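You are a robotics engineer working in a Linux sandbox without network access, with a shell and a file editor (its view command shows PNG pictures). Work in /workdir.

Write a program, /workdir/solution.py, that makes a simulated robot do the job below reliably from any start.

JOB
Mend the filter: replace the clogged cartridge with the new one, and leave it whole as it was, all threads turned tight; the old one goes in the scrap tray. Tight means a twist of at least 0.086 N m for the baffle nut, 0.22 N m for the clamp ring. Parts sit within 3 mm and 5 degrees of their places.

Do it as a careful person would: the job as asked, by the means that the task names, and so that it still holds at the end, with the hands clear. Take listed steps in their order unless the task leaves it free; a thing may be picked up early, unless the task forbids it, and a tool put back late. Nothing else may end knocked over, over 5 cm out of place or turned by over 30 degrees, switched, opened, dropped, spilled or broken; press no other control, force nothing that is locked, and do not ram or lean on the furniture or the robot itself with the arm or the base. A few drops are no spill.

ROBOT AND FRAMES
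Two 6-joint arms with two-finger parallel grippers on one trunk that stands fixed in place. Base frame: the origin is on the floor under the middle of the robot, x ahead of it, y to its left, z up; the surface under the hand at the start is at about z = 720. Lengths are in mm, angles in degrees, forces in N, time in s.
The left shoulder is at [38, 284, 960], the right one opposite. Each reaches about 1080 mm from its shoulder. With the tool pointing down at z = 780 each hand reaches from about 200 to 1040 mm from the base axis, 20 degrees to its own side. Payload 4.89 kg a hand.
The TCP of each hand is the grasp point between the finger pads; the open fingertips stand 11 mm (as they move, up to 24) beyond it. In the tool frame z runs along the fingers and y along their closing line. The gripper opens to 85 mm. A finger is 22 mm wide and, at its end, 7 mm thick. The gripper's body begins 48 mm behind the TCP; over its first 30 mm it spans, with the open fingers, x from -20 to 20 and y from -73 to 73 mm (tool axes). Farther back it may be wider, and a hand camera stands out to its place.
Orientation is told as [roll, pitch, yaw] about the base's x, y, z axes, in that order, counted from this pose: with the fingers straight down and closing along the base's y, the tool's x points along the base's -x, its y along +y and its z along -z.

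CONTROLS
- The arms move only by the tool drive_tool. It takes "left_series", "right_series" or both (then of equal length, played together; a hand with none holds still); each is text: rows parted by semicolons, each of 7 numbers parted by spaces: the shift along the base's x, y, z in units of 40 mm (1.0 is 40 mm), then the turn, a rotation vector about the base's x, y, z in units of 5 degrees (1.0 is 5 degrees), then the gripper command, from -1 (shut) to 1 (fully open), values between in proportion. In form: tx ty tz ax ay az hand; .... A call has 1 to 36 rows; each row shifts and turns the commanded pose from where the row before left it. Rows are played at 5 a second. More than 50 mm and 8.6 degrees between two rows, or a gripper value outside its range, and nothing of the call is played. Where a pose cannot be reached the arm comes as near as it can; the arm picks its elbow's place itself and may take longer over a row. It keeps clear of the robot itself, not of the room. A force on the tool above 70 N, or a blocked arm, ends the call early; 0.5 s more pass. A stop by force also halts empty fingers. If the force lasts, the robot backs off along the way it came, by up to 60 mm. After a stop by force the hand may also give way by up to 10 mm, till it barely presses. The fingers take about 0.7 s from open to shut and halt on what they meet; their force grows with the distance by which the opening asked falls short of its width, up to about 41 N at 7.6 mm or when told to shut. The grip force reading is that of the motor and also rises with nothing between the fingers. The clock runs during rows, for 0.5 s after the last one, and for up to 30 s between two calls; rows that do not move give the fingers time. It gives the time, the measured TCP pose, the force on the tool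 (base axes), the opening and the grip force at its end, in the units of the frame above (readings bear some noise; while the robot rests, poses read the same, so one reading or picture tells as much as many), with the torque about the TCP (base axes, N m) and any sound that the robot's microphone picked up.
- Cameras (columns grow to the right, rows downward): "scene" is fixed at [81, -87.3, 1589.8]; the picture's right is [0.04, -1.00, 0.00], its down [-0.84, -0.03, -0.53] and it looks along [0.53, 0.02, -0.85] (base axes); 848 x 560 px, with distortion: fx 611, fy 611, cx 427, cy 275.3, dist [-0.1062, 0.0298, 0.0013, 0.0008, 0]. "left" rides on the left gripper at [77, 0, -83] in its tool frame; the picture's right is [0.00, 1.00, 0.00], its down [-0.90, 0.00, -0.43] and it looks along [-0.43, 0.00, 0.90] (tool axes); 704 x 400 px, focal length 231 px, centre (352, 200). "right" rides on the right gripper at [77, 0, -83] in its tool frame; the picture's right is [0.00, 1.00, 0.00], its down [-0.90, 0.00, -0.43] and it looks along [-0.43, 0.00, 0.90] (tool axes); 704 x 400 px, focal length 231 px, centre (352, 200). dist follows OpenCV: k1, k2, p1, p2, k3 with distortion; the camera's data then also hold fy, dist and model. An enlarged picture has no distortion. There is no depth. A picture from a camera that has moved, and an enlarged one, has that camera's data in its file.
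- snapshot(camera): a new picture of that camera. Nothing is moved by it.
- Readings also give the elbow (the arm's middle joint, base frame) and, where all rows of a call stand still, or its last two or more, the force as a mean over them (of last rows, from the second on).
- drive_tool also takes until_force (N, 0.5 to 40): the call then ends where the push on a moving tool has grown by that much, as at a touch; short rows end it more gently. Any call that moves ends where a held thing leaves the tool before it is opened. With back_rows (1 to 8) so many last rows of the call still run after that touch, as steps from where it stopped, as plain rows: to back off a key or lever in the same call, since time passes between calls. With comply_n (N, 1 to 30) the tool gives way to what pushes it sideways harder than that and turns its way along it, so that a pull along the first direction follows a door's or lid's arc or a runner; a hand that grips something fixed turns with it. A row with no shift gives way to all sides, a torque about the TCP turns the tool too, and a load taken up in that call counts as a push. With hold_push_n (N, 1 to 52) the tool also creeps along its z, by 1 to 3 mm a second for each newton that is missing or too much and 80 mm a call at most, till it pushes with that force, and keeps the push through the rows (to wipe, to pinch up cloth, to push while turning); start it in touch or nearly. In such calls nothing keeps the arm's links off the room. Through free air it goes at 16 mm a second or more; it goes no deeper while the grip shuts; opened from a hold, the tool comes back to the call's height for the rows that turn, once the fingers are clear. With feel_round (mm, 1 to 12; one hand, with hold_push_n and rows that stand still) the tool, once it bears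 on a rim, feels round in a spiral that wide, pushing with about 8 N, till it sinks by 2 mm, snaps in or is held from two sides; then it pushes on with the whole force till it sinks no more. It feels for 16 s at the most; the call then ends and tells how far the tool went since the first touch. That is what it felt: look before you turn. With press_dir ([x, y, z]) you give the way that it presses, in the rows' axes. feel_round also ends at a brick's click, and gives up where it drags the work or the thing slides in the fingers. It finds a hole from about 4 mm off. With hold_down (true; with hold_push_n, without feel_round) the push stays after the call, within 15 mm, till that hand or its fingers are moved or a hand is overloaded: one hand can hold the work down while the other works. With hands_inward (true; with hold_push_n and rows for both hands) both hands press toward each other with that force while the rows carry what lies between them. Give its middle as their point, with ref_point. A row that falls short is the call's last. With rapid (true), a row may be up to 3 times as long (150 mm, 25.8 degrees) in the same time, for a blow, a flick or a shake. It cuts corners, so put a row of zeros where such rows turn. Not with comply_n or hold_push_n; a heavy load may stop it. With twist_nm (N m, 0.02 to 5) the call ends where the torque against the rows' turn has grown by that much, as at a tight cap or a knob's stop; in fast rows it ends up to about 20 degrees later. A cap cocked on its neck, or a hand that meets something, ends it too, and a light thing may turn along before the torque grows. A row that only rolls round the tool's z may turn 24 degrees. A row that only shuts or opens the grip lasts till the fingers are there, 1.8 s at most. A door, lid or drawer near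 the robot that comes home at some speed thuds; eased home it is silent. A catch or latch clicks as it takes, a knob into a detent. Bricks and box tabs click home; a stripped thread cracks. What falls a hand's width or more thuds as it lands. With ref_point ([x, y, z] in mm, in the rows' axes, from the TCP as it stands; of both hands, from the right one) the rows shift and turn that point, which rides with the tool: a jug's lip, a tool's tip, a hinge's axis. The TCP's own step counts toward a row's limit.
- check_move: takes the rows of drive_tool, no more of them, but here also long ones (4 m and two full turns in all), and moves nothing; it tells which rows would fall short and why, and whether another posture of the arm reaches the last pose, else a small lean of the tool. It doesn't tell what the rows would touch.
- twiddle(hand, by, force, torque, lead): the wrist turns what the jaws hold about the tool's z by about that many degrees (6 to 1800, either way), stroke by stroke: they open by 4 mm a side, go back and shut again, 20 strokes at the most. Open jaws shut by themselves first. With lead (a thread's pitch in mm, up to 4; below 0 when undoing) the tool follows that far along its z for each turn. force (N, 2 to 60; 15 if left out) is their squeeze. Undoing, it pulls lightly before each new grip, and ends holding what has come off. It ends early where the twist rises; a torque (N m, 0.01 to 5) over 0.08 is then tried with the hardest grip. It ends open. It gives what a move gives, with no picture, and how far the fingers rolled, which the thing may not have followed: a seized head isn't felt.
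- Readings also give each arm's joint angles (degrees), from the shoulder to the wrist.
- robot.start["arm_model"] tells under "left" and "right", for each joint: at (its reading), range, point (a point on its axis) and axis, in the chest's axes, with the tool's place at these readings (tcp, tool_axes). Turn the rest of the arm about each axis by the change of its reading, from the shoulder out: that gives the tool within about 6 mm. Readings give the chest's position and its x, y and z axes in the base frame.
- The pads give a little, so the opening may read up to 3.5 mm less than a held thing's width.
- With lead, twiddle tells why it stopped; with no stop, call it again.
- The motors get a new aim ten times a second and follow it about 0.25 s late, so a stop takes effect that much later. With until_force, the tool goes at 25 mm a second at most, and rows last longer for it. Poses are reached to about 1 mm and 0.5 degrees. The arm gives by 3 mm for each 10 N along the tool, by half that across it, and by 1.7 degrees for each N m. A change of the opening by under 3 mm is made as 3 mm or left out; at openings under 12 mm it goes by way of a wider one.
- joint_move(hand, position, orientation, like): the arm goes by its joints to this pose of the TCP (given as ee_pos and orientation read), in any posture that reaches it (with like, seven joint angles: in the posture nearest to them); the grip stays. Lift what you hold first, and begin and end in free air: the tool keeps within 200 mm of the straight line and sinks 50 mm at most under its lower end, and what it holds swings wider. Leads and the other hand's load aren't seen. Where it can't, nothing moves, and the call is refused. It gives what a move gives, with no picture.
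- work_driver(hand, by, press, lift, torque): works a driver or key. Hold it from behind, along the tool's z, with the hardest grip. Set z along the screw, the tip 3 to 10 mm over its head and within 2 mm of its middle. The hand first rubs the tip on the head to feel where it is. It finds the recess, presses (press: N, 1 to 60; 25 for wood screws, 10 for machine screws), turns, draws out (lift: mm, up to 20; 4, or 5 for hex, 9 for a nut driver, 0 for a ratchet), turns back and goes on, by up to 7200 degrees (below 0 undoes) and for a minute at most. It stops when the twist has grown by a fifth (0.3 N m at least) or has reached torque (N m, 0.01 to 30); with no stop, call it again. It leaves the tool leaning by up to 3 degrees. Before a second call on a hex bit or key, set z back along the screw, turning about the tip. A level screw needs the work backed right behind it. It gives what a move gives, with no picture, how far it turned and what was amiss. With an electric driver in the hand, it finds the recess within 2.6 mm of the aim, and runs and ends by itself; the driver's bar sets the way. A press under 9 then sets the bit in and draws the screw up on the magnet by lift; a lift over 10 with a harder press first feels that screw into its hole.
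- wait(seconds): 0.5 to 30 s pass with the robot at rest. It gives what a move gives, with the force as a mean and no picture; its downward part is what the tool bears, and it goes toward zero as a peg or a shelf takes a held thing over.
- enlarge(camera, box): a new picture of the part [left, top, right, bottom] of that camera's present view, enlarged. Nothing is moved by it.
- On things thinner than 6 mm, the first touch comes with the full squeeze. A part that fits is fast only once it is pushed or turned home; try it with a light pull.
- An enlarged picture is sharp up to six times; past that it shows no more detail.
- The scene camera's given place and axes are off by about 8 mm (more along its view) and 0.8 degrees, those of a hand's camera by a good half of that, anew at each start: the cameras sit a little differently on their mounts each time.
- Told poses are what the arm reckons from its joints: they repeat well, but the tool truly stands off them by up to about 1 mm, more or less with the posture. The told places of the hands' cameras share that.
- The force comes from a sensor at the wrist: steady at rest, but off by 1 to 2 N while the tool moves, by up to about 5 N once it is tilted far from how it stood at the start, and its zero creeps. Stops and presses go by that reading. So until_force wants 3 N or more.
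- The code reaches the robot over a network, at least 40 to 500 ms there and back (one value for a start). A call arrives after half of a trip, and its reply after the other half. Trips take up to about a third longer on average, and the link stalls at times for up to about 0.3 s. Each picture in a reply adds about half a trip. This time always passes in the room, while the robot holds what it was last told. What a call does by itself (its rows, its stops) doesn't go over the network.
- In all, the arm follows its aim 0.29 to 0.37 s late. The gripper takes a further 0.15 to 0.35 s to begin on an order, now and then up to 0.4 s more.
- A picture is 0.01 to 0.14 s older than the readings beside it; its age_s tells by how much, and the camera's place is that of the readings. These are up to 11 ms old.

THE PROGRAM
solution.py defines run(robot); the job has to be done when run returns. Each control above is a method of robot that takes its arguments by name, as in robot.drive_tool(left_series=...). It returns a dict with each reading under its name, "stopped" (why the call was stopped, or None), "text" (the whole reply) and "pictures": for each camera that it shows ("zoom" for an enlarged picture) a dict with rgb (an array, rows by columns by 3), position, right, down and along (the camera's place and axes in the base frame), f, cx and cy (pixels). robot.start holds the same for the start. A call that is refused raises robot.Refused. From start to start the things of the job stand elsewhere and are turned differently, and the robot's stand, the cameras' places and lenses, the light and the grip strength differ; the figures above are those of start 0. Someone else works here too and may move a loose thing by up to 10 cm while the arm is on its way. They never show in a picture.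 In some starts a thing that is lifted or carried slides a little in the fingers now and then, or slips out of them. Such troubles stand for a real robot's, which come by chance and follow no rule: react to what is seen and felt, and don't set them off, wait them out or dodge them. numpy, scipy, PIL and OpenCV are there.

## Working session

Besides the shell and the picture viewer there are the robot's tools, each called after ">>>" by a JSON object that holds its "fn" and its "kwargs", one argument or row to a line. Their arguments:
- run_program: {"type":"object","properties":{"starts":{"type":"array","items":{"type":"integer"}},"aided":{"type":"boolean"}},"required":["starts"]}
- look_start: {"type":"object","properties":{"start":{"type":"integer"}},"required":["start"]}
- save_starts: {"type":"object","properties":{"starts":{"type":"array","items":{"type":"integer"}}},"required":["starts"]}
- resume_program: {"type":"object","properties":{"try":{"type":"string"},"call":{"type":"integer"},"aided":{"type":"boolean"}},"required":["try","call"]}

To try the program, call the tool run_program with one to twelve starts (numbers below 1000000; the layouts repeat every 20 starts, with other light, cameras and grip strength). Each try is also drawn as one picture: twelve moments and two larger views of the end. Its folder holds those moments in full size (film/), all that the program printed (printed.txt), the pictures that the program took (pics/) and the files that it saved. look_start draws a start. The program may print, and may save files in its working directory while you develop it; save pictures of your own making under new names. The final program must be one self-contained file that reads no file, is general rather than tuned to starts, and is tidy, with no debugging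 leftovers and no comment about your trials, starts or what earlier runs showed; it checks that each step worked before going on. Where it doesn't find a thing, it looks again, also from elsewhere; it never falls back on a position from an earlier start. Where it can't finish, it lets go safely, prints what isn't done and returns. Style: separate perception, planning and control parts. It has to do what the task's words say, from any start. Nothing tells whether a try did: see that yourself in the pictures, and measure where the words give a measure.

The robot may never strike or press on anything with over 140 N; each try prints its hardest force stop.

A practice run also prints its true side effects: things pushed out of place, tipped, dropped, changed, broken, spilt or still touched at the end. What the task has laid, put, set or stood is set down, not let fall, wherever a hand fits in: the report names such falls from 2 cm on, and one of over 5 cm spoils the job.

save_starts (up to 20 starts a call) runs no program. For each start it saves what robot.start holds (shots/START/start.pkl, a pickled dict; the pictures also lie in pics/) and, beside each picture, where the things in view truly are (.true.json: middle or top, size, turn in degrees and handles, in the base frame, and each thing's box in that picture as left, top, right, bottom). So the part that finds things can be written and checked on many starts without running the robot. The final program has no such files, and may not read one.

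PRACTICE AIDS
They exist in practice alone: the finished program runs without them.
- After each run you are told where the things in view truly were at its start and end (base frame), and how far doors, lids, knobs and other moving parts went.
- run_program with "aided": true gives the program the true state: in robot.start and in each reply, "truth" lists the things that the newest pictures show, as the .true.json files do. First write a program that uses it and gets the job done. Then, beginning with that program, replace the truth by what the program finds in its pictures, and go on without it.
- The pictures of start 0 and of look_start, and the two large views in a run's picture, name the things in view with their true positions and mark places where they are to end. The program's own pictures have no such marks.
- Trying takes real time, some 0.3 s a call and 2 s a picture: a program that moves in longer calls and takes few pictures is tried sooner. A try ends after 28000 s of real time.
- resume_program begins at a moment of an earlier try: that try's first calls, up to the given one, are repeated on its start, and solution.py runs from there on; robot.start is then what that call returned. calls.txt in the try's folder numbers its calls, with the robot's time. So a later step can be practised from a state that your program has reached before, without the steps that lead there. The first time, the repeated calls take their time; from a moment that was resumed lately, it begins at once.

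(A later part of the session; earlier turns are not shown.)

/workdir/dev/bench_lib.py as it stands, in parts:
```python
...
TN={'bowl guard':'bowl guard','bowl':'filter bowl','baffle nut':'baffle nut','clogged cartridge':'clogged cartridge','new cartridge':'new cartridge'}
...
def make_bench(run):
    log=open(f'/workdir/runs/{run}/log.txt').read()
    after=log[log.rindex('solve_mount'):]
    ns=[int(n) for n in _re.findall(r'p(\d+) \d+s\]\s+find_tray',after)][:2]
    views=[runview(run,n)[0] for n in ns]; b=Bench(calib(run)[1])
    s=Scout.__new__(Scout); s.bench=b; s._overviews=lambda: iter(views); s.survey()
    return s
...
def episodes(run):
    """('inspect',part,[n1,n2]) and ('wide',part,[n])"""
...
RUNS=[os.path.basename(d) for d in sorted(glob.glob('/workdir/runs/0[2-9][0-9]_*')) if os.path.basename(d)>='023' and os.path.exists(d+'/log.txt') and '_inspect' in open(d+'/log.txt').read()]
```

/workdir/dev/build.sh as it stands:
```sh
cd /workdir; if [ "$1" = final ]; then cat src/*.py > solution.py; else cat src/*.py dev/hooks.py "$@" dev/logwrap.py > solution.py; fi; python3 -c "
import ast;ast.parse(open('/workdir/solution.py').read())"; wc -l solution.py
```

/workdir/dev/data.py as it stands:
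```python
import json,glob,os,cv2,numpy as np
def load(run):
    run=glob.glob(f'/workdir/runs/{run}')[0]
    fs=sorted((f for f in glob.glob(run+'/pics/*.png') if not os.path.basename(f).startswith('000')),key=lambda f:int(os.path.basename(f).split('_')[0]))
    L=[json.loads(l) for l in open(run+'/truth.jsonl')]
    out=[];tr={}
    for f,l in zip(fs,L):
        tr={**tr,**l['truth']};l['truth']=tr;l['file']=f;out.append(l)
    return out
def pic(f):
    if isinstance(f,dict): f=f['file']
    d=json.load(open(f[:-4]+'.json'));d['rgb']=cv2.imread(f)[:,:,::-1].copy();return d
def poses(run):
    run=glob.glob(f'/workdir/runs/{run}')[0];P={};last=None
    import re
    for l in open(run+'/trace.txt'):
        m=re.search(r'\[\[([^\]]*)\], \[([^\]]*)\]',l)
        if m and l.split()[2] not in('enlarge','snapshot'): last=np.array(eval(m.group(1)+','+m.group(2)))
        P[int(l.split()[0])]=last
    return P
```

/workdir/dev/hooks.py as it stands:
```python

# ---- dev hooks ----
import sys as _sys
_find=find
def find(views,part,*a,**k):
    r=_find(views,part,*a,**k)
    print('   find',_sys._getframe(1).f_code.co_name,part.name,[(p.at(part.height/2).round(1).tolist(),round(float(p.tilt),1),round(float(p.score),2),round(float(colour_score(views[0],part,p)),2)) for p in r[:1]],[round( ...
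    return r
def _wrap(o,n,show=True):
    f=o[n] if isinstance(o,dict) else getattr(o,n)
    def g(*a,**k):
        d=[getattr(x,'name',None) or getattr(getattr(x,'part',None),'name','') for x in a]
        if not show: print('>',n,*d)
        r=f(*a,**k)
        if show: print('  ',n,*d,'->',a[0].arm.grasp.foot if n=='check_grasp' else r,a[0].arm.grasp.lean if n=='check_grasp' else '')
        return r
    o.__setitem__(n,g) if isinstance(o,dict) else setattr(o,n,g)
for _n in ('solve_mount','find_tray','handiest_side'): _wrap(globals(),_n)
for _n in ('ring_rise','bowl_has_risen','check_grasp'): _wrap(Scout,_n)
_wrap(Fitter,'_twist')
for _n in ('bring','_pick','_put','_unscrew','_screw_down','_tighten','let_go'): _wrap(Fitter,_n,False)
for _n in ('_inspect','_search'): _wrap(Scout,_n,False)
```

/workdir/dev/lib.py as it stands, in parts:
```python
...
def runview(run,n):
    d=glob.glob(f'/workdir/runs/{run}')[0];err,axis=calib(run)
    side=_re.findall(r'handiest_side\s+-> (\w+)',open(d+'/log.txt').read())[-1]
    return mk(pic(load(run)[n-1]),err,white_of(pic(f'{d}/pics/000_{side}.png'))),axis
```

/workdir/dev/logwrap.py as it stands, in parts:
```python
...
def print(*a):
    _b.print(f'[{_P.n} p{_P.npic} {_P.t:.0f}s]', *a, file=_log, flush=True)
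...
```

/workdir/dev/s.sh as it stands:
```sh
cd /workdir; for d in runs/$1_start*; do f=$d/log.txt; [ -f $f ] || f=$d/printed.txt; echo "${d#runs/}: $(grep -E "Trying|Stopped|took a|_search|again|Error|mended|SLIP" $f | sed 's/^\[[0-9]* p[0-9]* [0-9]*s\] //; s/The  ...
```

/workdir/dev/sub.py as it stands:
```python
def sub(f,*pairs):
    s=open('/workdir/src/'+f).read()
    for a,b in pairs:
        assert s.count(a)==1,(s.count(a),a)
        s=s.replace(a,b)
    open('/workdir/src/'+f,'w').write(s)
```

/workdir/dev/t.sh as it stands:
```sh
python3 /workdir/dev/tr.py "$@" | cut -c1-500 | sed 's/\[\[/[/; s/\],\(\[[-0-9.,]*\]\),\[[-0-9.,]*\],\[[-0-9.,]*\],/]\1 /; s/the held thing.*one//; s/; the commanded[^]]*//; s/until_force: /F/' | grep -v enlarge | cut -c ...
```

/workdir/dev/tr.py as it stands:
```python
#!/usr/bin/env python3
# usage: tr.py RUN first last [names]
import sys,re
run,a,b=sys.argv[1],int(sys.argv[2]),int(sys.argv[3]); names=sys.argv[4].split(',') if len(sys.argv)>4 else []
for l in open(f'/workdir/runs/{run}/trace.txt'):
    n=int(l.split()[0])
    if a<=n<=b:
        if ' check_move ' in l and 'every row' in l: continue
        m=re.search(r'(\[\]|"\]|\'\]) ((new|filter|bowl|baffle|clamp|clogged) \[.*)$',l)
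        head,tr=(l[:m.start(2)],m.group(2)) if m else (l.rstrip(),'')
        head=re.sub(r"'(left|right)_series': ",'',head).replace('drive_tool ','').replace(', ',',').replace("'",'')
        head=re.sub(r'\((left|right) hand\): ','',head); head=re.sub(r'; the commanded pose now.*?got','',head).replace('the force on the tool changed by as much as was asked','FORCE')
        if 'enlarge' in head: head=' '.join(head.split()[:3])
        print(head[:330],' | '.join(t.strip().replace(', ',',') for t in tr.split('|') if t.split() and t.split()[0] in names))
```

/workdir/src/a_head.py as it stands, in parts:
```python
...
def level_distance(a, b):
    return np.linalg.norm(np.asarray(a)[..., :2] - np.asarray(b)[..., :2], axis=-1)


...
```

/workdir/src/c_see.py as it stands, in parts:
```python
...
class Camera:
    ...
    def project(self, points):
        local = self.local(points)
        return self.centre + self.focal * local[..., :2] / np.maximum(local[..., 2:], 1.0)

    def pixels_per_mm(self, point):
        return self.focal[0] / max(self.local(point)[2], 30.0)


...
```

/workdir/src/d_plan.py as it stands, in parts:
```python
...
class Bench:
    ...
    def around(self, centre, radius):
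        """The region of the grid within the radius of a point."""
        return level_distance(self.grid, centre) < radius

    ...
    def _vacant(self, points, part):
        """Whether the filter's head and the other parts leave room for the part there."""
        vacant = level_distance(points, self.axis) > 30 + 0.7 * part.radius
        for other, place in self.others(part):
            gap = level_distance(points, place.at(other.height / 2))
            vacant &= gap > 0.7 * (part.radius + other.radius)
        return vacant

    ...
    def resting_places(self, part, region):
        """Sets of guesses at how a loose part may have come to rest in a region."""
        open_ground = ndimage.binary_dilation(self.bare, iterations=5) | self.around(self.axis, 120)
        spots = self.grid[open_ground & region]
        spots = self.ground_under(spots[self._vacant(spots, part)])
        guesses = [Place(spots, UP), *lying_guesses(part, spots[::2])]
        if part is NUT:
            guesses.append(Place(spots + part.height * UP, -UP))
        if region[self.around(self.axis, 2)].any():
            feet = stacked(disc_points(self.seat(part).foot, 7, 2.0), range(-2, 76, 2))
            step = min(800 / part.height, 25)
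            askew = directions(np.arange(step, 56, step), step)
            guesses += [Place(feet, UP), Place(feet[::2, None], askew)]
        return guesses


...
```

```bash
cd /workdir && sed -n '/SLIP again baffle/,$p' runs/031_start78/log.txt | grep -v '\[\] \[\]' | cut -c1-130 | head -40; cat dev/bench_lib.py dev/t_inspect.py
```

```text
[318 p49 746s] SLIP again baffle nut ASIDE 3
[318 p49 746s] > _put  ASIDE
[321 p49 750s] Trying again: dev slip
[321 p49 750s] > let_go 
[327 p50 759s] > _inspect  baffle nut 
[333 p52 765s] > _search  baffle nut 
[336 p53 770s]    find <genexpr> baffle nut [([649.5, 54.7, 725.9], 3.7, 0.5, 0.99)] [0.46, 0.45]
[336 p53 770s]    find <genexpr> baffle nut [([602.4, -58.2, 731.4], 107.9, 0.5, 0.99)] [0.49, 0.45]
[336 p53 770s]    find <genexpr> baffle nut [([603.5, 245.0, 734.0], 174.7, 0.54, 0.99)] [0.44]
[336 p53 770s]    find <genexpr> baffle nut [([618.9, 0.0, 812.1], 9.3, 0.69, 0.37)] [0.61, 0.45, 0.44]
[336 p53 770s]    find <genexpr> baffle nut [([615.5, 1.5, 822.6], 27.8, 0.6, 0.63)] [0.59, 0.59, 0.58, 0.5]
[336 p53 770s] > _inspect  baffle nut 
[342 p55 791s] > _inspect  baffle nut 
[348 p57 803s]    find <genexpr> baffle nut [([603.9, 248.6, 723.7], 176.9, 0.54, 0.99)] []
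[348 p57 803s] > _pick  baffle nut 
[353 p57 817s] > _put  ASIDE
[356 p58 823s]    find fits baffle nut [([522.3, 107.7, 765.9], 95.7, 0.69, 1.0)] [0.66, 0.63]
[356 p58 823s]    check_grasp  -> [-9.95 -0.31 29.92] -135.24594376050615
[363 p58 834s] > _inspect  baffle nut 
[369 p60 840s] > _search  baffle nut 
[372 p61 846s]    find <genexpr> baffle nut [([505.1, 135.5, 730.1], 3.0, 0.48, 0.99)] [0.47, 0.46]
[372 p61 846s]    find <genexpr> baffle nut [([597.4, 54.8, 731.2], 103.2, 0.46, 0.99)] [0.46]
[372 p61 846s]    find <genexpr> baffle nut [([580.6, 311.7, 731.7], 161.8, 0.52, 0.99)] [0.46]
[372 p61 846s] > _inspect  baffle nut 
[378 p63 865s] > _inspect  baffle nut 
[384 p65 875s] > _inspect  baffle nut 
[393 p68 892s]    find <genexpr> baffle nut [([669.7, -1.2, 726.2], 6.6, 0.62, 0.99)] [0.49, 0.46, 0.44]
[393 p68 892s]    find <genexpr> baffle nut [([669.1, 1.5, 729.3], 113.3, 0.61, 0.99)] [0.55, 0.55, 0.55, 0.52, 0.51]
[393 p68 892s]    find <genexpr> baffle nut [([667.6, -0.9, 726.4], 176.8, 0.6, 0.99)] [0.54, 0.47, 0.44, 0.44, 0.44]
[393 p68 892s]    find <genexpr> baffle nut [([627.8, 7.2, 880.6], 16.1, 0.62, 0.99)] [0.6, 0.44]
[393 p68 892s]    find <genexpr> baffle nut [([626.1, 7.0, 881.9], 27.3, 0.66, 0.99)] [0.63, 0.57, 0.55, 0.54]
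[393 p68 892s] > _inspect  baffle nut 
[399 p70 911s] > _inspect  baffle nut 
[405 p72 920s] > _inspect  baffle nut 
[411 p74 931s] > _inspect  baffle nut 
[417 p76 939s] > _inspect  baffle nut 
[423 p78 953s] > _inspect  baffle nut 
[432 p81 966s]    find <genexpr> baffle nut [([652.1, -56.9, 729.3], 5.8, 0.54, 0.99)] [0.51, 0.47]
[432 p81 966s]    find <genexpr> baffle nut [([645.7, -60.8, 731.3], 109.4, 0.52, 0.99)] [0.5, 0.48]
[432 p81 966s]    find <genexpr> baffle nut [([652.8, -56.8, 728.2], 176.8, 0.5, 0.99)] [0.49, 0.46]
exec(open('/workdir/dev/lib.py').read())
TN={'bowl guard':'bowl guard','bowl':'filter bowl','baffle nut':'baffle nut','clogged cartridge':'clogged cartridge','new cartridge':'new cartridge'}
PN={p.name:p for p in (BOWL,GUARD,NUT,NEW,OLD)}
def make_bench(run):
    log=open(f'/workdir/runs/{run}/log.txt').read()
    after=log[log.rindex('solve_mount'):]
    ns=[int(n) for n in _re.findall(r'p(\d+) \d+s\]\s+find_tray',after)][:2]
    views=[runview(run,n)[0] for n in ns]; b=Bench(calib(run)[1])
    s=Scout.__new__(Scout); s.bench=b; s._overviews=lambda: iter(views); s.survey()
    return s
def set_places(s,truth,part):
    for p in PN.values():
        t=truth.get(TN[p.name])
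        if t and p is not part: s.bench.places[p]=Place(np.array(t['centre'])-p.height/2*UP,UP)
def episodes(run):
    """('inspect',part,[n1,n2]) and ('wide',part,[n])"""
    L=load(run); lines=open(f'/workdir/runs/{run}/log.txt').read().split('\n'); out=[]; insp=set()
    for l in lines:
        m=_re.match(r'\[\d+ p(\d+) .*> _inspect\s+([a-z ]+?)\s*$',l)
        if m: n=int(m[1]); out.append(('inspect',PN[m[2]],[n+1,n+2])); insp|={n+1,n+2}
    for i,l in enumerate(lines):
        m=_re.match(r'\[\d+ p(\d+) .*> _search\s+([a-z ]+?)\s*$',l)
        if m:
            e=next(x for x in lines[i+1:] if _re.search(r's\] > (?!_inspect)|Stopped|cpu',x)); e=int(_re.match(r'\[\d+ p(\d+)',e)[1])
            out+=[('wide',PN[m[2]],[n]) for n in range(int(m[1])+1,e+1) if n not in insp]
    return L,[o for o in out if o[2][-1]<=len(L)]
def meet(views):
    A=0;b=0
    for v in views:
        c=v.camera; d=unit(np.append((np.array(v.rgb.shape[1::-1])/2-c.centre)/c.focal,1)@c.axes); P=np.eye(3)-np.outer(d,d); A=A+P; b=b+P@c.eye
    return np.linalg.solve(A,b)
RUNS=[os.path.basename(d) for d in sorted(glob.glob('/workdir/runs/0[2-9][0-9]_*')) if os.path.basename(d)>='023' and os.path.exists(d+'/log.txt') and '_inspect' in open(d+'/log.txt').read()]
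exec(open('/workdir/dev/bench_lib.py').read())
from multiprocessing import Pool
cv2.setNumThreads(1)
def one(run):
    L,E=episodes(run); s=make_bench(run); res=[]
    for kind,part,ns in E:
        if kind!='inspect' or (len(sys.argv)>1 and part.name not in sys.argv[1:]): continue
        truth=L[ns[1]-1]['truth']; t=truth[TN[part.name]]; set_places(s,truth,part)
        views=[runview(run,n)[0] for n in ns]; c=meet(views); t0=time.process_time()
        f=s._find_loose(views,part,s.bench.around(c,45),least=0.35,tries=4)
        err=np.linalg.norm(f[0].at(part.height/2)-t['centre']) if f else 99
        dt=abs(f[0].tilt-t['tilt']) if f else 99
        if f and part.reversible: dt=min(dt,abs(180-f[0].tilt-t['tilt']))
        res.append(dict(run=run,n=ns[0],part=part.name,near=float(level_distance(c,t['centre'])),tilt=t['tilt'],z=t['centre'][2],score=float(f[0].score) if f else 0,err=float(err),dt=float(dt),cpu=time.process_time()-t0))
    return res
RUNS=[r for r in RUNS if _re.search(os.environ.get("R","."),r)]
with Pool(2) as p: R=sum(p.map(one,RUNS,1),[])
pickle.dump(R,open('/tmp/insp.pkl','wb'))
for name in PN:
    r=[x for x in R if x['part']==name]
    if not r: continue
    ok=lambda x:x['err']<4 and x['dt']<12
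    print(name,'cpu',round(np.mean([x['cpu'] for x in r]),1),round(max(x['cpu'] for x in r),1))
    print('  true',sorted(round(x['score'],2) for x in r if ok(x))[:14],sum(map(ok,r)))
    print('  false(absent)',sorted((round(x['score'],2) for x in r if not ok(x) and x['near']>45),reverse=True)[:8])
    for x in r:
        if not ok(x) and x['near']<=45: print('  miss',*(round(v,2) if isinstance(v,float) else v for k,v in x.items() if k not in('part','cpu')))
```

```bash
cd /workdir && cat > dev/t_depth.py <<'E'
exec(open('/workdir/dev/bench_lib.py').read())
from multiprocessing import Pool
cv2.setNumThreads(1)
def one(run):
    L,E=episodes(run); s=make_bench(run); b=s.bench; D=b.STEP*ndimage.distance_transform_edt(~b.bare); out=set()
    def depth(c):
        d=level_distance(b.grid,c); return round(float(D.ravel()[d.argmin()]),1)
    for kind,part,ns in E:
        t=L[ns[-1]-1]['truth'].get(TN[part.name])
        if t and t['centre'][2]>700 and level_distance(t['centre'],b.axis)>80: out.add((run,part.name,round(level_distance(t['centre'],b.axis)),depth(t['centre'])))
    yaw=L[0]['truth']['clamp ring']['yaw']; R=Rotation.from_euler('z',yaw+90,degrees=True)
    return list(out),depth(b.axis+R.apply([-20,252,0]))
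with Pool(2) as p: R=p.map(one,RUNS,1)
A=sum((r[0] for r in R),[]); print(len(A),[a for a in A if a[3]>0]); print('knob',sorted(r[1] for r in R))
E
timeout 560 python3 dev/t_depth.py
```

```text
129 []
knob [13.5, 15.0, 15.2, 15.2, 15.2, 15.2, 15.8, 15.8, 15.8, 15.8, 16.0, 16.0, 16.0, 16.0, 16.0, 16.0, 16.0, 16.8, 16.8, 16.8, 16.8, 16.8, 16.8, 16.8, 17.5, 17.5, 17.5, 17.5, 17.5, 17.5, 17.5, 17.5, 17.5, 17.5, 17.7, 17.7, 17.7, 17.7, 17.7, 17.7, 17.7, 17.7, 17.7, 17.7, 17.7, 17.7, 17.7, 17.7, 17.7, 17.7, 17.7, 17.7, 17.7, 17.7, 17.7, 19.0]
```

```bash
cd /workdir && python3 - <<'E'
exec(open('dev/sub.py').read())
sub('d_plan.py',
('''        """Whether the filter's head and the other parts leave room for the part there."""
        vacant = level_distance(points, self.axis) > 30 + 0.7 * part.radius
''','''        """Whether the filter's head and all other things leave room for the part there."""
        open_ground = ndimage.binary_dilation(self.bare, iterations=3) | self.around(self.axis, 120)
        cells = np.rint((points - self.grid[0, 0]) / self.STEP).clip(0, len(self.grid) - 1)
        column, row, _ = cells.astype(int).T
        vacant = open_ground[row, column]
        vacant &= level_distance(points, self.axis) > 30 + 0.7 * part.radius
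'''),
('''        open_ground = ndimage.binary_dilation(self.bare, iterations=5) | self.around(self.axis, 120)
        spots = self.grid[open_ground & region]
''','''        spots = self.grid[region]
'''))
E
R='0(27|3)' timeout 570 python3 dev/t_inspect.py 'baffle nut' 'clogged cartridge'
```

```text
baffle nut cpu 2.3 4.4
  true [0.66, 0.67, 0.69, 0.69, 0.71, 0.73, 0.73, 0.73, 0.74, 0.74, 0.74, 0.74, 0.74, 0.74] 29
  false(absent) [0.87, 0.87, 0.53, 0.49, 0.47, 0.43, 0.43, 0.42]
  miss 027_start85 55 0.4 0 812.0 0.37 5.1 3.02
  miss 031_start63 77 1.79 0 812.0 0.37 5.99 4.25
  miss 031_start63 80 2.19 0 812.0 0 99.0 99.0
  miss 031_start63 110 44.87 0 812.0 0 99.0 99.0
  miss 031_start64 37 0.86 0 812.0 0.39 5.28 4.56
  miss 031_start77 32 0.85 0 812.0 0.39 6.35 3.22
  miss 031_start77 35 4.77 0 812.0 0 99.0 99.0
  miss 031_start78 51 0.5 0 812.0 0.5 2.68 22.71
  miss 031_start78 54 6.51 0 812.0 0.49 2.96 22.19
clogged cartridge cpu 2.1 3.0
  true [0.51, 0.72, 0.81, 0.85, 0.85, 0.85, 0.88] 7
  false(absent) [0.8, 0.43, 0.42, 0.4, 0.39, 0.37, 0]
  miss 031_start64 47 0.95 0 787.0 0.39 5.94 3.14
```

```bash
cd /workdir && cat dev/t_wide.py | tail -12; R='0(2[67]|3)' timeout 570 python3 dev/t_wide.py 'baffle nut' | cut -c1-300 | head -30
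```

```text
        if kind!='wide' or (len(sys.argv)>1 and part.name not in sys.argv[1:]): continue
        truth=L[ns[0]-1]['truth']; t=truth[TN[part.name]]; set_places(s,truth,part)
        v=runview(run,ns[0])[0]; t0=time.process_time()
        if not v.shows(v.camera.project(np.array(t['centre']))): continue
        f=s._find_loose([v],part,s.bench.around(s.bench.axis,340),least=0.35,tries=6); u=[]
        for p in f:
            if all(level_distance(p.at(part.height/2),q.at(part.height/2))>35 for q in u): u.append(p)
        res.append(f"{part.name} {run} p{ns[0]} {t['centre']} t{t['tilt']} cpu{time.process_time()-t0:.0f}: "+' '.join(f"{'*' if level_distance(p.at(part.height/2),t['centre'])<35 else ''}{p.score:.2f}" for p in u[:6]))
    return res
RUNS=[r for r in RUNS if _re.search(os.environ.get("R","."),r)]
with Pool(2) as p: R=sum(p.map(one,RUNS,1),[])
print('\n'.join(sorted(R)).replace('.0,',',').replace('_start','_'))
baffle nut 026_60 p29 [585, -199, 728.0] t0 cpu16: *0.87 0.71 0.51 0.48 0.42
baffle nut 026_62 p36 [650, 125, 733.0] t104 cpu13: *0.52 0.48 0.47 0.45 0.40 0.37
baffle nut 026_62 p41 [650, 125, 733.0] t104 cpu16: 0.58 0.56 0.42
baffle nut 026_62 p46 [650, 125, 733.0] t104 cpu17: 0.77 *0.56 0.56 0.52 0.51 0.50
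baffle nut 026_62 p51 [650, 125, 733.0] t104 cpu16: 0.74 0.55 0.54 0.51 0.49 *0.49
baffle nut 026_62 p56 [650, 125, 733.0] t104 cpu15: 0.54 0.50 0.45 0.39
baffle nut 026_62 p61 [650, 125, 733.0] t104 cpu18: 0.79 0.60 0.56 *0.56 0.53 0.48
baffle nut 026_62 p66 [650, 125, 733.0] t104 cpu17: 0.58 0.53 0.45 0.38
baffle nut 026_67 p29 [583, -89, 812.0] t0 cpu16: *0.67 0.59 0.54 0.48 0.44 0.42
baffle nut 026_67 p34 [497, -384, 8.0] t0 cpu16: 0.61 0.56 0.54 0.46 0.38 0.38
baffle nut 026_67 p39 [497, -384, 8.0] t0 cpu18: 0.91 0.53 0.52 0.52 0.48
baffle nut 026_67 p44 [497, -384, 8.0] t0 cpu17: 0.57 0.48 0.47 0.45 0.45 0.42
baffle nut 026_67 p49 [497, -384, 8.0] t0 cpu19: 0.72 0.56 0.49 0.47 0.41
baffle nut 026_67 p54 [497, -384, 8.0] t0 cpu9: 0.48 0.42 0.38 0.36
baffle nut 026_67 p55 [497, -384, 8.0] t0 cpu15: 0.59 0.56 0.49 0.46 0.44 0.41
baffle nut 026_67 p60 [497, -384, 8.0] t0 cpu17: 0.61 0.50 0.43 0.39 0.39
baffle nut 026_68 p32 [464, -30, 733.0] t104 cpu17: 0.68 *0.59 0.51 0.50 0.50 0.47
baffle nut 027_64 p31 [522, 111, 732.0] t104 cpu17: 0.66 0.58 0.52 0.47 0.46 0.43
baffle nut 027_64 p36 [522, 111, 732.0] t104 cpu16: 0.65 0.55 0.53 0.40 0.38
baffle nut 027_64 p41 [522, 111, 732.0] t104 cpu19: 0.91 0.55 0.51 *0.47 0.45 0.43
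baffle nut 027_64 p46 [522, 111, 732.0] t104 cpu18: 0.55 0.49 0.48 0.44 0.44 0.44
baffle nut 027_64 p51 [522, 111, 732.0] t104 cpu18: 0.65 0.49 0.49 0.48 0.42
baffle nut 027_64 p56 [522, 111, 732.0] t104 cpu10: 0.53 0.45 0.44
baffle nut 027_64 p59 [522, 111, 732.0] t104 cpu17: 0.70 0.58 0.48 0.46 0.43 *0.41
baffle nut 027_64 p64 [522, 111, 732.0] t104 cpu16: 0.60 0.59 0.53 0.43 0.40 *0.40
baffle nut 027_68 p37 [510, -21, 730.0] t172 cpu18: *0.88 0.69 0.51 0.49 0.47 0.46
baffle nut 027_70 p33 [509, 63, 728.0] t180 cpu16: *0.96 0.60 0.53 0.49 0.48 0.44
baffle nut 027_75 p32 [584, 85, 728.0] t0 cpu17: *0.72 0.67 0.53 0.52 0.47 0.46
baffle nut 027_85 p57 [583, -18, 812.0] t0 cpu17: 0.89 0.79 *0.71 0.56 0.53 0.42
baffle nut 029_103 p43 [553, -212, 728.0] t0 cpu14: *0.93 0.58 0.45 0.42 0.38
```

```bash
cd /workdir && sed -n '1,60p' dev/lib.py | cut -c1-200 | grep -A8 "def draw\|def mont" | head -30; python3 - <<'E'
exec(open('/workdir/dev/bench_lib.py').read())
ims=[]
for run,ns,c in (('027_start64',(31,36,41,46,59),(522,111,732)),('026_start62',(36,41,46,56,66),(650,125,733))):
  for n in ns:
    v=runview(run,n)[0]; p=v.camera.project(np.array(c,float)); 
    im=cv2.getRectSubPix(v.rgb.clip(0,255).astype(np.uint8),(100,100),tuple(map(float,p))); ims.append(cv2.resize(im,(240,240),interpolation=cv2.INTER_CUBIC)); print(n,p.round(),round(v.camera.pixels_per_mm(np.array(c,float)),2))
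from PIL import Image
Image.fromarray(np.vstack([np.hstack(ims[:5]),np.hstack(ims[5:])])).save('/workdir/dev/m.png')
E
```

```text
def draw(view,items,scale=1):
    im=cv2.resize(np.clip(view.rgb[:,:,::-1],0,255).astype(np.uint8),None,fx=scale,fy=scale,interpolation=cv2.INTER_CUBIC if scale>1 else cv2.INTER_AREA)
    for part,place in items:
        p,n,s=outline(view.camera,part,place)
        for q in p[s]: cv2.circle(im,tuple(np.rint(np.clip(((q+.5)*scale-.5)*8,-1e6,1e6)).astype(int).tolist()),7,(0,255,0),-1,cv2.LINE_AA,3)
    return im
import re as _re
def calib(run):
    t=open(glob.glob(f'/workdir/runs/{run}')[0]+'/log.txt').read()
31 [503. 160.] 1.19
36 [454. 267.] 0.79
41 [472.  92.] 0.96
46 [604. 211.] 0.85
59 [589.  70.] 0.98
36 [367. 273.] 1.08
41 [456. 269.] 0.82
46 [481. 106.] 0.97
56 [453. 271.] 0.81
66 [607. 209.] 0.87
```

View /workdir/dev/m.png

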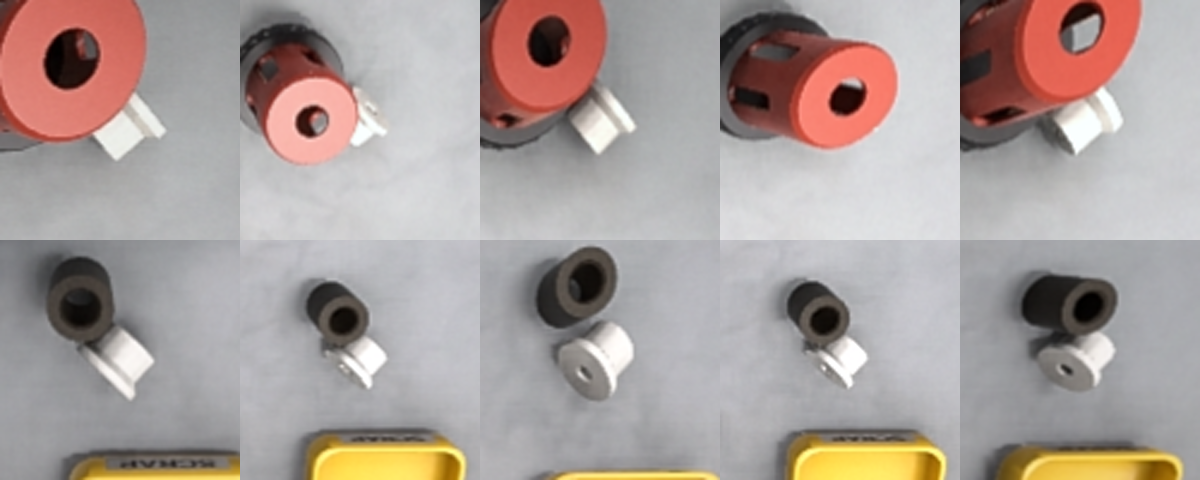

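```bash
cd /workdir && sh dev/build.sh
```

```text
1822 solution.py
```

>>> {"fn": "run_program", "kwargs": {
  "starts": [121,127,128,129,130,131,132,133,134,135,136,137],
  "aided": true
}}

```text
start 121: the program ran to its end; ended at 983 s after 537 calls; force stops 0; side effects: none; picture: runs/032_start121/film.png
truly, at the start (base frame, mm): new cartridge middle [468.0, 34.0, 736.0], turned 109.0 degrees; filter bowl middle [583.0, -89.0, 804.0], turned -135.0 degrees; bowl guard middle [583.0, -89.0, 802.0], turned -135.0 degrees; baffle nut middle [583.0, -89.0, 812.0], turned -135.0 degrees; clamp ring middle [583.0, -89.0, 766.0], turned -135.0 degrees; clogged cartridge middle [583.0, -89.0, 787.0], turned -135.0 degrees; scrap tray top [707.0, -7.0, 724.0], turned -135.0 degrees; panel switch middle [727.0, 213.0, 733.0], turned -140.0 degrees; dimmer knob middle [747.0, 104.0, 728.0], turned -135.0 degrees; driver box middle [796.0, 279.0, 735.0], turned -131.0 degrees; opal cover middle [818.0, 207.0, 727.0], turned -132.0 degrees; opal cover middle [859.0, 166.0, 727.0], turned -137.0 degrees; dimmer module middle [808.0, 37.0, 740.0], turned -129.0 degrees; scrap tray middle [707.0, -7.0, 732.0], turned -135.0 degrees; light bar middle [900.0, 125.0, 731.0], turned -137.0 degrees; light bar middle [937.0, 88.0, 731.0], turned -133.0 degrees
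truly, at the end (base frame, mm): new cartridge middle [584.0, -88.0, 787.0], turned 104.0 degrees; filter bowl middle [584.0, -88.0, 804.0], turned -134.0 degrees; bowl guard middle [584.0, -88.0, 802.0], turned -134.0 degrees; baffle nut middle [583.0, -89.0, 812.0], turned 34.0 degrees; clamp ring middle [583.0, -89.0, 766.0], turned -155.0 degrees; clogged cartridge middle [708.0, -8.0, 740.0], turned -135.0 degrees; scrap tray top [707.0, -7.0, 724.0], turned -135.0 degrees; scrap tray middle [707.0, -7.0, 732.0], turned -135.0 degrees; dimmer knob middle [747.0, 104.0, 728.0], turned -135.0 degrees; dimmer module middle [808.0, 37.0, 740.0], turned -129.0 degrees

start 127: the program ran to its end; ended at 1059 s after 533 calls; force stops 0; side effects: none; picture: runs/032_start127/film.png
truly, at the start (base frame, mm): new cartridge middle [576.0, 10.0, 736.0], turned 21.0 degrees; filter bowl middle [583.0, -89.0, 804.0], turned -135.0 degrees; bowl guard middle [583.0, -89.0, 802.0], turned -135.0 degrees; clamp ring middle [583.0, -89.0, 766.0], turned -135.0 degrees; clogged cartridge middle [583.0, -89.0, 787.0], turned -135.0 degrees; scrap tray top [707.0, -7.0, 724.0], turned -135.0 degrees; panel switch middle [727.0, 213.0, 733.0], turned -140.0 degrees
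truly, at the end (base frame, mm): new cartridge middle [584.0, -88.0, 787.0], turned 19.0 degrees; filter bowl middle [584.0, -89.0, 804.0], turned -136.0 degrees; bowl guard middle [584.0, -89.0, 802.0], turned -136.0 degrees; clamp ring middle [583.0, -89.0, 766.0], turned -38.0 degrees; clogged cartridge middle [707.0, -7.0, 740.0], turned -135.0 degrees; scrap tray top [707.0, -7.0, 724.0], turned -135.0 degrees; scrap tray middle [707.0, -7.0, 732.0], turned -135.0 degrees; dimmer knob middle [747.0, 104.0, 728.0], turned -135.0 degrees; dimmer module middle [808.0, 37.0, 740.0], turned -129.0 degrees; air filter leaflet middle [873.0, -207.0, 853.0], turned -131.0 degrees

start 128: the program ran to its end; ended at 1019 s after 522 calls; force stops 0; side effects: none; picture: runs/032_start128/film.png
truly, at the start (base frame, mm): new cartridge middle [596.0, -112.0, 736.0], turned 165.0 degrees; filter bowl middle [583.0, -18.0, 804.0], turned -135.0 degrees; bowl guard middle [583.0, -18.0, 802.0], turned -135.0 degrees; clamp ring middle [583.0, -18.0, 766.0], turned -135.0 degrees; clogged cartridge middle [583.0, -18.0, 787.0], turned -135.0 degrees; scrap tray top [707.0, 63.0, 724.0], turned -135.0 degrees; scrap tray middle [707.0, 63.0, 732.0], turned -135.0 degrees; dimmer knob middle [747.0, 174.0, 728.0], turned -135.0 degrees; panel switch middle [727.0, 284.0, 733.0], turned -140.0 degrees
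truly, at the end (base frame, mm): new cartridge middle [583.0, -18.0, 787.0], turned 165.0 degrees; filter bowl middle [584.0, -18.0, 804.0], turned -137.0 degrees; bowl guard middle [584.0, -18.0, 802.0], turned -135.0 degrees; clamp ring middle [583.0, -18.0, 766.0], turned -36.0 degrees; clogged cartridge middle [707.0, 63.0, 740.0], turned -135.0 degrees; scrap tray top [707.0, 63.0, 724.0], turned -135.0 degrees; scrap tray middle [707.0, 63.0, 732.0], turned -135.0 degrees; dimmer knob middle [747.0, 174.0, 728.0], turned -135.0 degrees; dimmer module middle [808.0, 108.0, 740.0], turned -129.0 degrees

start 129: the program ran to its end; ended at 940 s after 513 calls; force stops 0; side effects: none; picture: runs/032_start129/film.png
truly, at the start (base frame, mm): new cartridge middle [681.0, -26.0, 736.0], turned 16.0 degrees; filter bowl middle [583.0, -18.0, 804.0], turned -135.0 degrees; bowl guard middle [583.0, -18.0, 802.0], turned -135.0 degrees; clamp ring middle [583.0, -18.0, 766.0], turned -135.0 degrees; clogged cartridge middle [583.0, -18.0, 787.0], turned -135.0 degrees; scrap tray top [707.0, 63.0, 724.0], turned -135.0 degrees; panel switch middle [727.0, 284.0, 733.0], turned -140.0 degrees; air filter leaflet middle [788.0, -118.0, 853.0], turned -137.0 degrees; driver box middle [796.0, 350.0, 735.0], turned -131.0 degrees; opal cover middle [818.0, 278.0, 727.0], turned -132.0 degrees; dimmer knob middle [747.0, 174.0, 728.0], turned -135.0 degrees; opal cover middle [859.0, 237.0, 727.0], turned -137.0 degrees; dimmer module middle [808.0, 108.0, 740.0], turned -129.0 degrees; light bar middle [900.0, 196.0, 731.0], turned -137.0 degrees; scrap tray middle [707.0, 63.0, 732.0], turned -135.0 degrees; light bar middle [937.0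, 159.0, 731.0], turned -133.0 degrees
truly, at the end (base frame, mm): new cartridge middle [584.0, -18.0, 787.0], turned 15.0 degrees; filter bowl middle [583.0, -18.0, 804.0], turned -136.0 degrees; bowl guard middle [583.0, -18.0, 802.0], turned -135.0 degrees; clamp ring middle [583.0, -18.0, 766.0], turned -152.0 degrees; clogged cartridge middle [708.0, 63.0, 740.0], turned -135.0 degrees; scrap tray top [707.0, 63.0, 724.0], turned -135.0 degrees; scrap tray middle [707.0, 63.0, 732.0], turned -135.0 degrees; air filter leaflet middle [788.0, -118.0, 853.0], turned -137.0 degrees; dimmer knob middle [747.0, 174.0, 728.0], turned -135.0 degrees; dimmer module middle [808.0, 108.0, 740.0], turned -129.0 degrees

start 130: the program ran to its end; ended at 953 s after 586 calls; force stops 0; side effects: none; picture: runs/032_start130/film.png
truly, at the start (base frame, mm): new cartridge middle [639.0, -129.0, 736.0], turned -155.0 degrees; filter bowl middle [625.0, 0.0, 804.0], turned -90.0 degrees; bowl guard middle [625.0, 0.0, 802.0], turned -90.0 degrees; clamp ring middle [625.0, 0.0, 766.0], turned -90.0 degrees; clogged cartridge middle [625.0, 0.0, 787.0], turned -90.0 degrees; scrap tray top [655.0, 145.0, 724.0], turned -90.0 degrees; dimmer knob middle [605.0, 252.0, 728.0], turned -90.0 degrees; opal cover middle [582.0, 375.0, 727.0], turned -87.0 degrees; opal cover middle [640.0, 375.0, 727.0], turned -92.0 degrees; panel switch middle [513.0, 315.0, 733.0], turned -95.0 degrees; dimmer module middle [695.0, 248.0, 740.0], turned -84.0 degrees; light bar middle [698.0, 375.0, 731.0], turned -92.0 degrees; driver box middle [515.0, 410.0, 735.0], turned -86.0 degrees; light bar middle [750.0, 375.0, 731.0], turned -88.0 degrees; scrap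 tray middle [655.0, 145.0, 732.0], turned -90.0 degrees
truly, at the end (base frame, mm): new cartridge middle [625.0, 0.0, 787.0], turned -155.0 degrees; filter bowl middle [626.0, 0.0, 804.0], turned -91.0 degrees; bowl guard middle [625.0, 0.0, 802.0], turned -96.0 degrees; clamp ring middle [625.0, 0.0, 766.0], turned -110.0 degrees; clogged cartridge middle [655.0, 144.0, 740.0], turned -90.0 degrees; scrap tray top [655.0, 145.0, 724.0], turned -90.0 degrees; scrap tray middle [655.0, 145.0, 732.0], turned -90.0 degrees; dimmer knob middle [605.0, 252.0, 728.0], turned -90.0 degrees; air filter leaflet middle [876.0, 40.0, 853.0], turned -89.0 degrees; dimmer module middle [695.0, 248.0, 740.0], turned -84.0 degrees; panel switch middle [513.0, 315.0, 733.0], turned -95.0 degrees

start 131: the program ran to its end; ended at 944 s after 525 calls; force stops 0; side effects: none; picture: runs/032_start131/film.png
truly, at the start (base frame, mm): new cartridge middle [603.0, 25.0, 736.0], turned -42.0 degrees; filter bowl middle [583.0, -89.0, 804.0], turned -135.0 degrees; bowl guard middle [583.0, -89.0, 802.0], turned -135.0 degrees; clamp ring middle [583.0, -89.0, 766.0], turned -135.0 degrees; clogged cartridge middle [583.0, -89.0, 787.0], turned -135.0 degrees; scrap tray top [707.0, -7.0, 724.0], turned -135.0 degrees; air filter leaflet middle [786.0, -229.0, 853.0], turned -133.0 degrees; panel switch middle [727.0, 213.0, 733.0], turned -140.0 degrees; dimmer knob middle [747.0, 104.0, 728.0], turned -135.0 degrees
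truly, at the end (base frame, mm): new cartridge middle [584.0, -88.0, 787.0], turned -44.0 degrees; filter bowl middle [584.0, -89.0, 804.0], turned -135.0 degrees; bowl guard middle [584.0, -89.0, 802.0], turned -135.0 degrees; clamp ring middle [583.0, -89.0, 766.0], turned -156.0 degrees; clogged cartridge middle [707.0, -8.0, 740.0], turned -135.0 degrees; scrap tray top [707.0, -7.0, 724.0], turned -135.0 degrees; scrap tray middle [707.0, -7.0, 732.0], turned -135.0 degrees; air filter leaflet middle [786.0, -229.0, 853.0], turned -133.0 degrees; dimmer knob middle [747.0, 104.0, 728.0], turned -135.0 degrees; dimmer module middle [808.0, 37.0, 740.0], turned -129.0 degrees

start 132: the program ran to its end; ended at 922 s after 536 calls; force stops 0; side effects: none; picture: runs/032_start132/film.png
truly, at the start (base frame, mm): new cartridge middle [709.0, 14.0, 736.0], turned 164.0 degrees; filter bowl middle [625.0, 0.0, 804.0], turned -90.0 degrees; bowl guard middle [625.0, 0.0, 802.0], turned -90.0 degrees; clamp ring middle [625.0, 0.0, 766.0], turned -90.0 degrees; clogged cartridge middle [625.0, 0.0, 787.0], turned -90.0 degrees; scrap tray top [655.0, 145.0, 724.0], turned -90.0 degrees; dimmer module middle [695.0, 248.0, 740.0], turned -84.0 degrees; dimmer knob middle [605.0, 252.0, 728.0], turned -90.0 degrees; opal cover middle [640.0, 375.0, 727.0], turned -92.0 degrees; light bar middle [698.0, 375.0, 731.0], turned -92.0 degrees; scrap tray middle [655.0, 145.0, 732.0], turned -90.0 degrees; opal cover middle [582.0, 375.0, 727.0], turned -87.0 degrees; light bar middle [750.0, 375.0, 731.0], turned -88.0 degrees; panel switch middle [513.0, 315.0, 733.0], turned -95.0 degrees; driver box middle [515.0, 410.0, 735.0], turned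 -86.0 degrees; air filter leaflet middle [952.0, 133.0, 853.0], turned -93.0 degrees
truly, at the end (base frame, mm): new cartridge middle [625.0, 0.0, 787.0], turned 164.0 degrees; filter bowl middle [625.0, 0.0, 804.0], turned -91.0 degrees; bowl guard middle [625.0, 0.0, 802.0], turned -91.0 degrees; clamp ring middle [625.0, 0.0, 766.0], turned 5.0 degrees; clogged cartridge middle [655.0, 145.0, 740.0], turned -90.0 degrees; scrap tray top [655.0, 145.0, 724.0], turned -90.0 degrees; scrap tray middle [655.0, 145.0, 732.0], turned -90.0 degrees; dimmer knob middle [605.0, 252.0, 728.0], turned -90.0 degrees; dimmer module middle [695.0, 248.0, 740.0], turned -84.0 degrees; panel switch middle [513.0, 315.0, 733.0], turned -95.0 degrees

start 133: the program ran to its end; ended at 1035 s after 538 calls; force stops 0; side effects: none; picture: runs/032_start133/film.png
truly, at the start (base frame, mm): new cartridge middle [551.0, -8.0, 736.0], turned -83.0 degrees; filter bowl middle [583.0, -89.0, 804.0], turned -135.0 degrees; bowl guard middle [583.0, -89.0, 802.0], turned -135.0 degrees; clamp ring middle [583.0, -89.0, 766.0], turned -135.0 degrees; clogged cartridge middle [583.0, -89.0, 787.0], turned -135.0 degrees; scrap tray top [707.0, -7.0, 724.0], turned -135.0 degrees; air filter leaflet middle [873.0, -192.0, 853.0], turned -139.0 degrees; panel switch middle [727.0, 213.0, 733.0], turned -140.0 degrees; scrap tray middle [707.0, -7.0, 732.0], turned -135.0 degrees; driver box middle [796.0, 279.0, 735.0], turned -131.0 degrees; dimmer knob middle [747.0, 104.0, 728.0], turned -135.0 degrees
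truly, at the end (base frame, mm): new cartridge middle [583.0, -89.0, 787.0], turned -82.0 degrees; filter bowl middle [584.0, -88.0, 804.0], turned -139.0 degrees; bowl guard middle [584.0, -88.0, 802.0], turned -135.0 degrees; clamp ring middle [583.0, -89.0, 766.0], turned -151.0 degrees; clogged cartridge middle [707.0, -8.0, 740.0], turned -135.0 degrees; scrap tray top [707.0, -7.0, 724.0], turned -135.0 degrees; scrap tray middle [707.0, -7.0, 732.0], turned -135.0 degrees; dimmer knob middle [747.0, 104.0, 728.0], turned -135.0 degrees; air filter leaflet middle [873.0, -192.0, 853.0], turned -139.0 degrees; dimmer module middle [808.0, 37.0, 740.0], turned -129.0 degrees

start 134: the program ran to its end; ended at 1042 s after 490 calls; force stops 0; side effects: none; picture: runs/032_start134/film.png
truly, at the start (base frame, mm): new cartridge middle [629.0, -119.0, 736.0], turned -67.0 degrees; filter bowl middle [725.0, 0.0, 804.0], turned -90.0 degrees; bowl guard middle [725.0, 0.0, 802.0], turned -90.0 degrees; baffle nut middle [725.0, 0.0, 812.0], turned -90.0 degrees; clamp ring middle [725.0, 0.0, 766.0], turned -90.0 degrees; clogged cartridge middle [725.0, 0.0, 787.0], turned -90.0 degrees; scrap tray top [755.0, 145.0, 724.0], turned -90.0 degrees; panel switch middle [613.0, 315.0, 733.0], turned -95.0 degrees; dimmer knob middle [705.0, 252.0, 728.0], turned -90.0 degrees; driver box middle [615.0, 410.0, 735.0], turned -86.0 degrees; opal cover middle [682.0, 375.0, 727.0], turned -87.0 degrees; scrap tray middle [755.0, 145.0, 732.0], turned -90.0 degrees; dimmer module middle [795.0, 248.0, 740.0], turned -84.0 degrees; opal cover middle [740.0, 375.0, 727.0], turned -92.0 degrees; light bar middle [798.0, 375.0, 731.0], turned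 -92.0 degrees
truly, at the end (base frame, mm): new cartridge middle [725.0, 0.0, 787.0], turned -67.0 degrees; filter bowl middle [725.0, 0.0, 804.0], turned -90.0 degrees; bowl guard middle [725.0, 0.0, 802.0], turned -90.0 degrees; baffle nut middle [725.0, 0.0, 812.0], turned 65.0 degrees; clamp ring middle [725.0, 0.0, 766.0], turned -110.0 degrees; clogged cartridge middle [755.0, 144.0, 740.0], turned -90.0 degrees; scrap tray top [755.0, 145.0, 724.0], turned -90.0 degrees; scrap tray middle [755.0, 145.0, 732.0], turned -90.0 degrees; dimmer knob middle [705.0, 252.0, 728.0], turned -90.0 degrees; dimmer module middle [795.0, 248.0, 740.0], turned -84.0 degrees; panel switch middle [613.0, 315.0, 733.0], turned -95.0 degrees

start 135: the program ran to its end; ended at 876 s after 499 calls; force stops 0; side effects: none; picture: runs/032_start135/film.png
truly, at the start (base frame, mm): new cartridge middle [449.0, -56.0, 736.0], turned -150.0 degrees; filter bowl middle [583.0, -18.0, 804.0], turned -135.0 degrees; bowl guard middle [583.0, -18.0, 802.0], turned -135.0 degrees; clamp ring middle [583.0, -18.0, 766.0], turned -135.0 degrees; clogged cartridge middle [583.0, -18.0, 787.0], turned -135.0 degrees; scrap tray top [707.0, 63.0, 724.0], turned -135.0 degrees; panel switch middle [727.0, 284.0, 733.0], turned -140.0 degrees; dimmer knob middle [747.0, 174.0, 728.0], turned -135.0 degrees; scrap tray middle [707.0, 63.0, 732.0], turned -135.0 degrees
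truly, at the end (base frame, mm): new cartridge middle [584.0, -18.0, 787.0], turned -149.0 degrees; filter bowl middle [584.0, -18.0, 804.0], turned -135.0 degrees; bowl guard middle [583.0, -17.0, 802.0], turned -135.0 degrees; clamp ring middle [583.0, -18.0, 766.0], turned -155.0 degrees; clogged cartridge middle [706.0, 63.0, 740.0], turned -135.0 degrees; scrap tray top [707.0, 63.0, 724.0], turned -135.0 degrees; scrap tray middle [707.0, 63.0, 732.0], turned -135.0 degrees; dimmer knob middle [747.0, 174.0, 728.0], turned -135.0 degrees; dimmer module middle [808.0, 108.0, 740.0], turned -129.0 degrees; air filter leaflet middle [882.0, -138.0, 853.0], turned -139.0 degrees

start 136: the program ran to its end; ended at 967 s after 571 calls; force stops 0; side effects: none; picture: runs/032_start136/film.png
truly, at the start (base frame, mm): new cartridge middle [667.0, -123.0, 736.0], turned -119.0 degrees; filter bowl middle [625.0, 0.0, 804.0], turned -90.0 degrees; bowl guard middle [625.0, 0.0, 802.0], turned -90.0 degrees; clamp ring middle [625.0, 0.0, 766.0], turned -90.0 degrees; clogged cartridge middle [625.0, 0.0, 787.0], turned -90.0 degrees; scrap tray top [655.0, 145.0, 724.0], turned -90.0 degrees; dimmer knob middle [605.0, 252.0, 728.0], turned -90.0 degrees; panel switch middle [513.0, 315.0, 733.0], turned -95.0 degrees; scrap tray middle [655.0, 145.0, 732.0], turned -90.0 degrees; dimmer module middle [695.0, 248.0, 740.0], turned -84.0 degrees; opal cover middle [582.0, 375.0, 727.0], turned -87.0 degrees; driver box middle [515.0, 410.0, 735.0], turned -86.0 degrees; opal cover middle [640.0, 375.0, 727.0], turned -92.0 degrees
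truly, at the end (base frame, mm): new cartridge middle [625.0, 0.0, 787.0], turned -119.0 degrees; filter bowl middle [626.0, 0.0, 804.0], turned -91.0 degrees; bowl guard middle [625.0, 0.0, 802.0], turned -91.0 degrees; clamp ring middle [625.0, 0.0, 766.0], turned 15.0 degrees; clogged cartridge middle [655.0, 145.0, 740.0], turned -90.0 degrees; scrap tray top [655.0, 145.0, 724.0], turned -90.0 degrees; scrap tray middle [655.0, 145.0, 732.0], turned -90.0 degrees; dimmer knob middle [605.0, 252.0, 728.0], turned -90.0 degrees; dimmer module middle [695.0, 248.0, 740.0], turned -84.0 degrees; panel switch middle [513.0, 315.0, 733.0], turned -95.0 degrees; air filter leaflet middle [934.0, 61.0, 853.0], turned -93.0 degrees

start 137: the program ran to its end; ended at 918 s after 518 calls; force stops 0; side effects: none; picture: runs/032_start137/film.png
truly, at the start (base frame, mm): new cartridge middle [497.0, -28.0, 736.0], turned 78.0 degrees; filter bowl middle [654.0, -89.0, 804.0], turned -135.0 degrees; bowl guard middle [654.0, -89.0, 802.0], turned -135.0 degrees; clamp ring middle [654.0, -89.0, 766.0], turned -135.0 degrees; clogged cartridge middle [654.0, -89.0, 787.0], turned -135.0 degrees; scrap tray top [778.0, -7.0, 724.0], turned -135.0 degrees; panel switch middle [798.0, 213.0, 733.0], turned -140.0 degrees; dimmer knob middle [818.0, 104.0, 728.0], turned -135.0 degrees; scrap tray middle [778.0, -7.0, 732.0], turned -135.0 degrees; driver box middle [866.0, 279.0, 735.0], turned -131.0 degrees; opal cover middle [889.0, 207.0, 727.0], turned -132.0 degrees; dimmer module middle [879.0, 37.0, 740.0], turned -129.0 degrees; opal cover middle [930.0, 166.0, 727.0], turned -137.0 degrees; air filter leaflet middle [931.0, -206.0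, 853.0], turned -137.0 degrees
truly, at the end (base frame, mm): new cartridge middle [654.0, -89.0, 787.0], turned 77.0 degrees; filter bowl middle [654.0, -89.0, 804.0], turned -137.0 degrees; bowl guard middle [654.0, -89.0, 802.0], turned -134.0 degrees; clamp ring middle [654.0, -89.0, 766.0], turned -155.0 degrees; clogged cartridge middle [778.0, -8.0, 740.0], turned -135.0 degrees; scrap tray top [778.0, -7.0, 724.0], turned -135.0 degrees; scrap tray middle [778.0, -7.0, 732.0], turned -135.0 degrees; dimmer knob middle [818.0, 104.0, 728.0], turned -135.0 degrees; air filter leaflet middle [931.0, -206.0, 853.0], turned -137.0 degrees; dimmer module middle [879.0, 37.0, 740.0], turned -129.0 degrees
```

```bash
cd /workdir && sh dev/s.sh 032; cat runs/032_start*/trace.txt | grep -o "heard: [a-z, ]*\|leant on[a-z ]*\|hardest[a-z ,]*" | sort | uniq -c; grep -c "_screw_down  clamp" runs/032_start*/log.txt | tr '\n' ' '
```

```text
032_start121: the held thing left the tool|the baffle nut is no longer where it was|> _search  baffle nut |nut 0.16|ring 0.65|OK|
032_start127: nut 0.25|ring 0.01|ring 0.67|OK|
032_start128: > _search  baffle nut |nut 0.14|ring 0.68|OK|
032_start129: nut 0.17|ring 0.68|OK|
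032_start130: nut 0.18|the bowl is no longer where it was|> _search  bowl |ring 0.06|ring 0.03|ring 0.67|OK|
032_start131: the held thing left the tool|nut 0.17|the held thing left the tool|ring 0.68|OK|
032_start132: nut 0.23|ring 0.66|OK|
032_start133: nut 0.20|the bowl guard did not come to rest where it should|ring 0.66|OK|
032_start134: nut 0.17|ring 0.61|OK|
032_start135: nut 0.20|ring 0.64|OK|
032_start136: nut 0.20|ring 0.05|ring 0.03|ring 0.02|ring 0.43|OK|
032_start137: nut 0.18|> _search  bowl |ring 0.70|OK|
      3 heard: thud
runs/032_start121/log.txt:1 runs/032_start127/log.txt:1 runs/032_start128/log.txt:1 runs/032_start129/log.txt:1 runs/032_start130/log.txt:1 runs/032_start131/log.txt:1 runs/032_start132/log.txt:1 runs/032_start133/log.txt:1 runs/032_start134/log.txt:1 runs/032_start135/log.txt:1 runs/032_start136/log.txt:1 runs/032_start137/log.txt:1 
```

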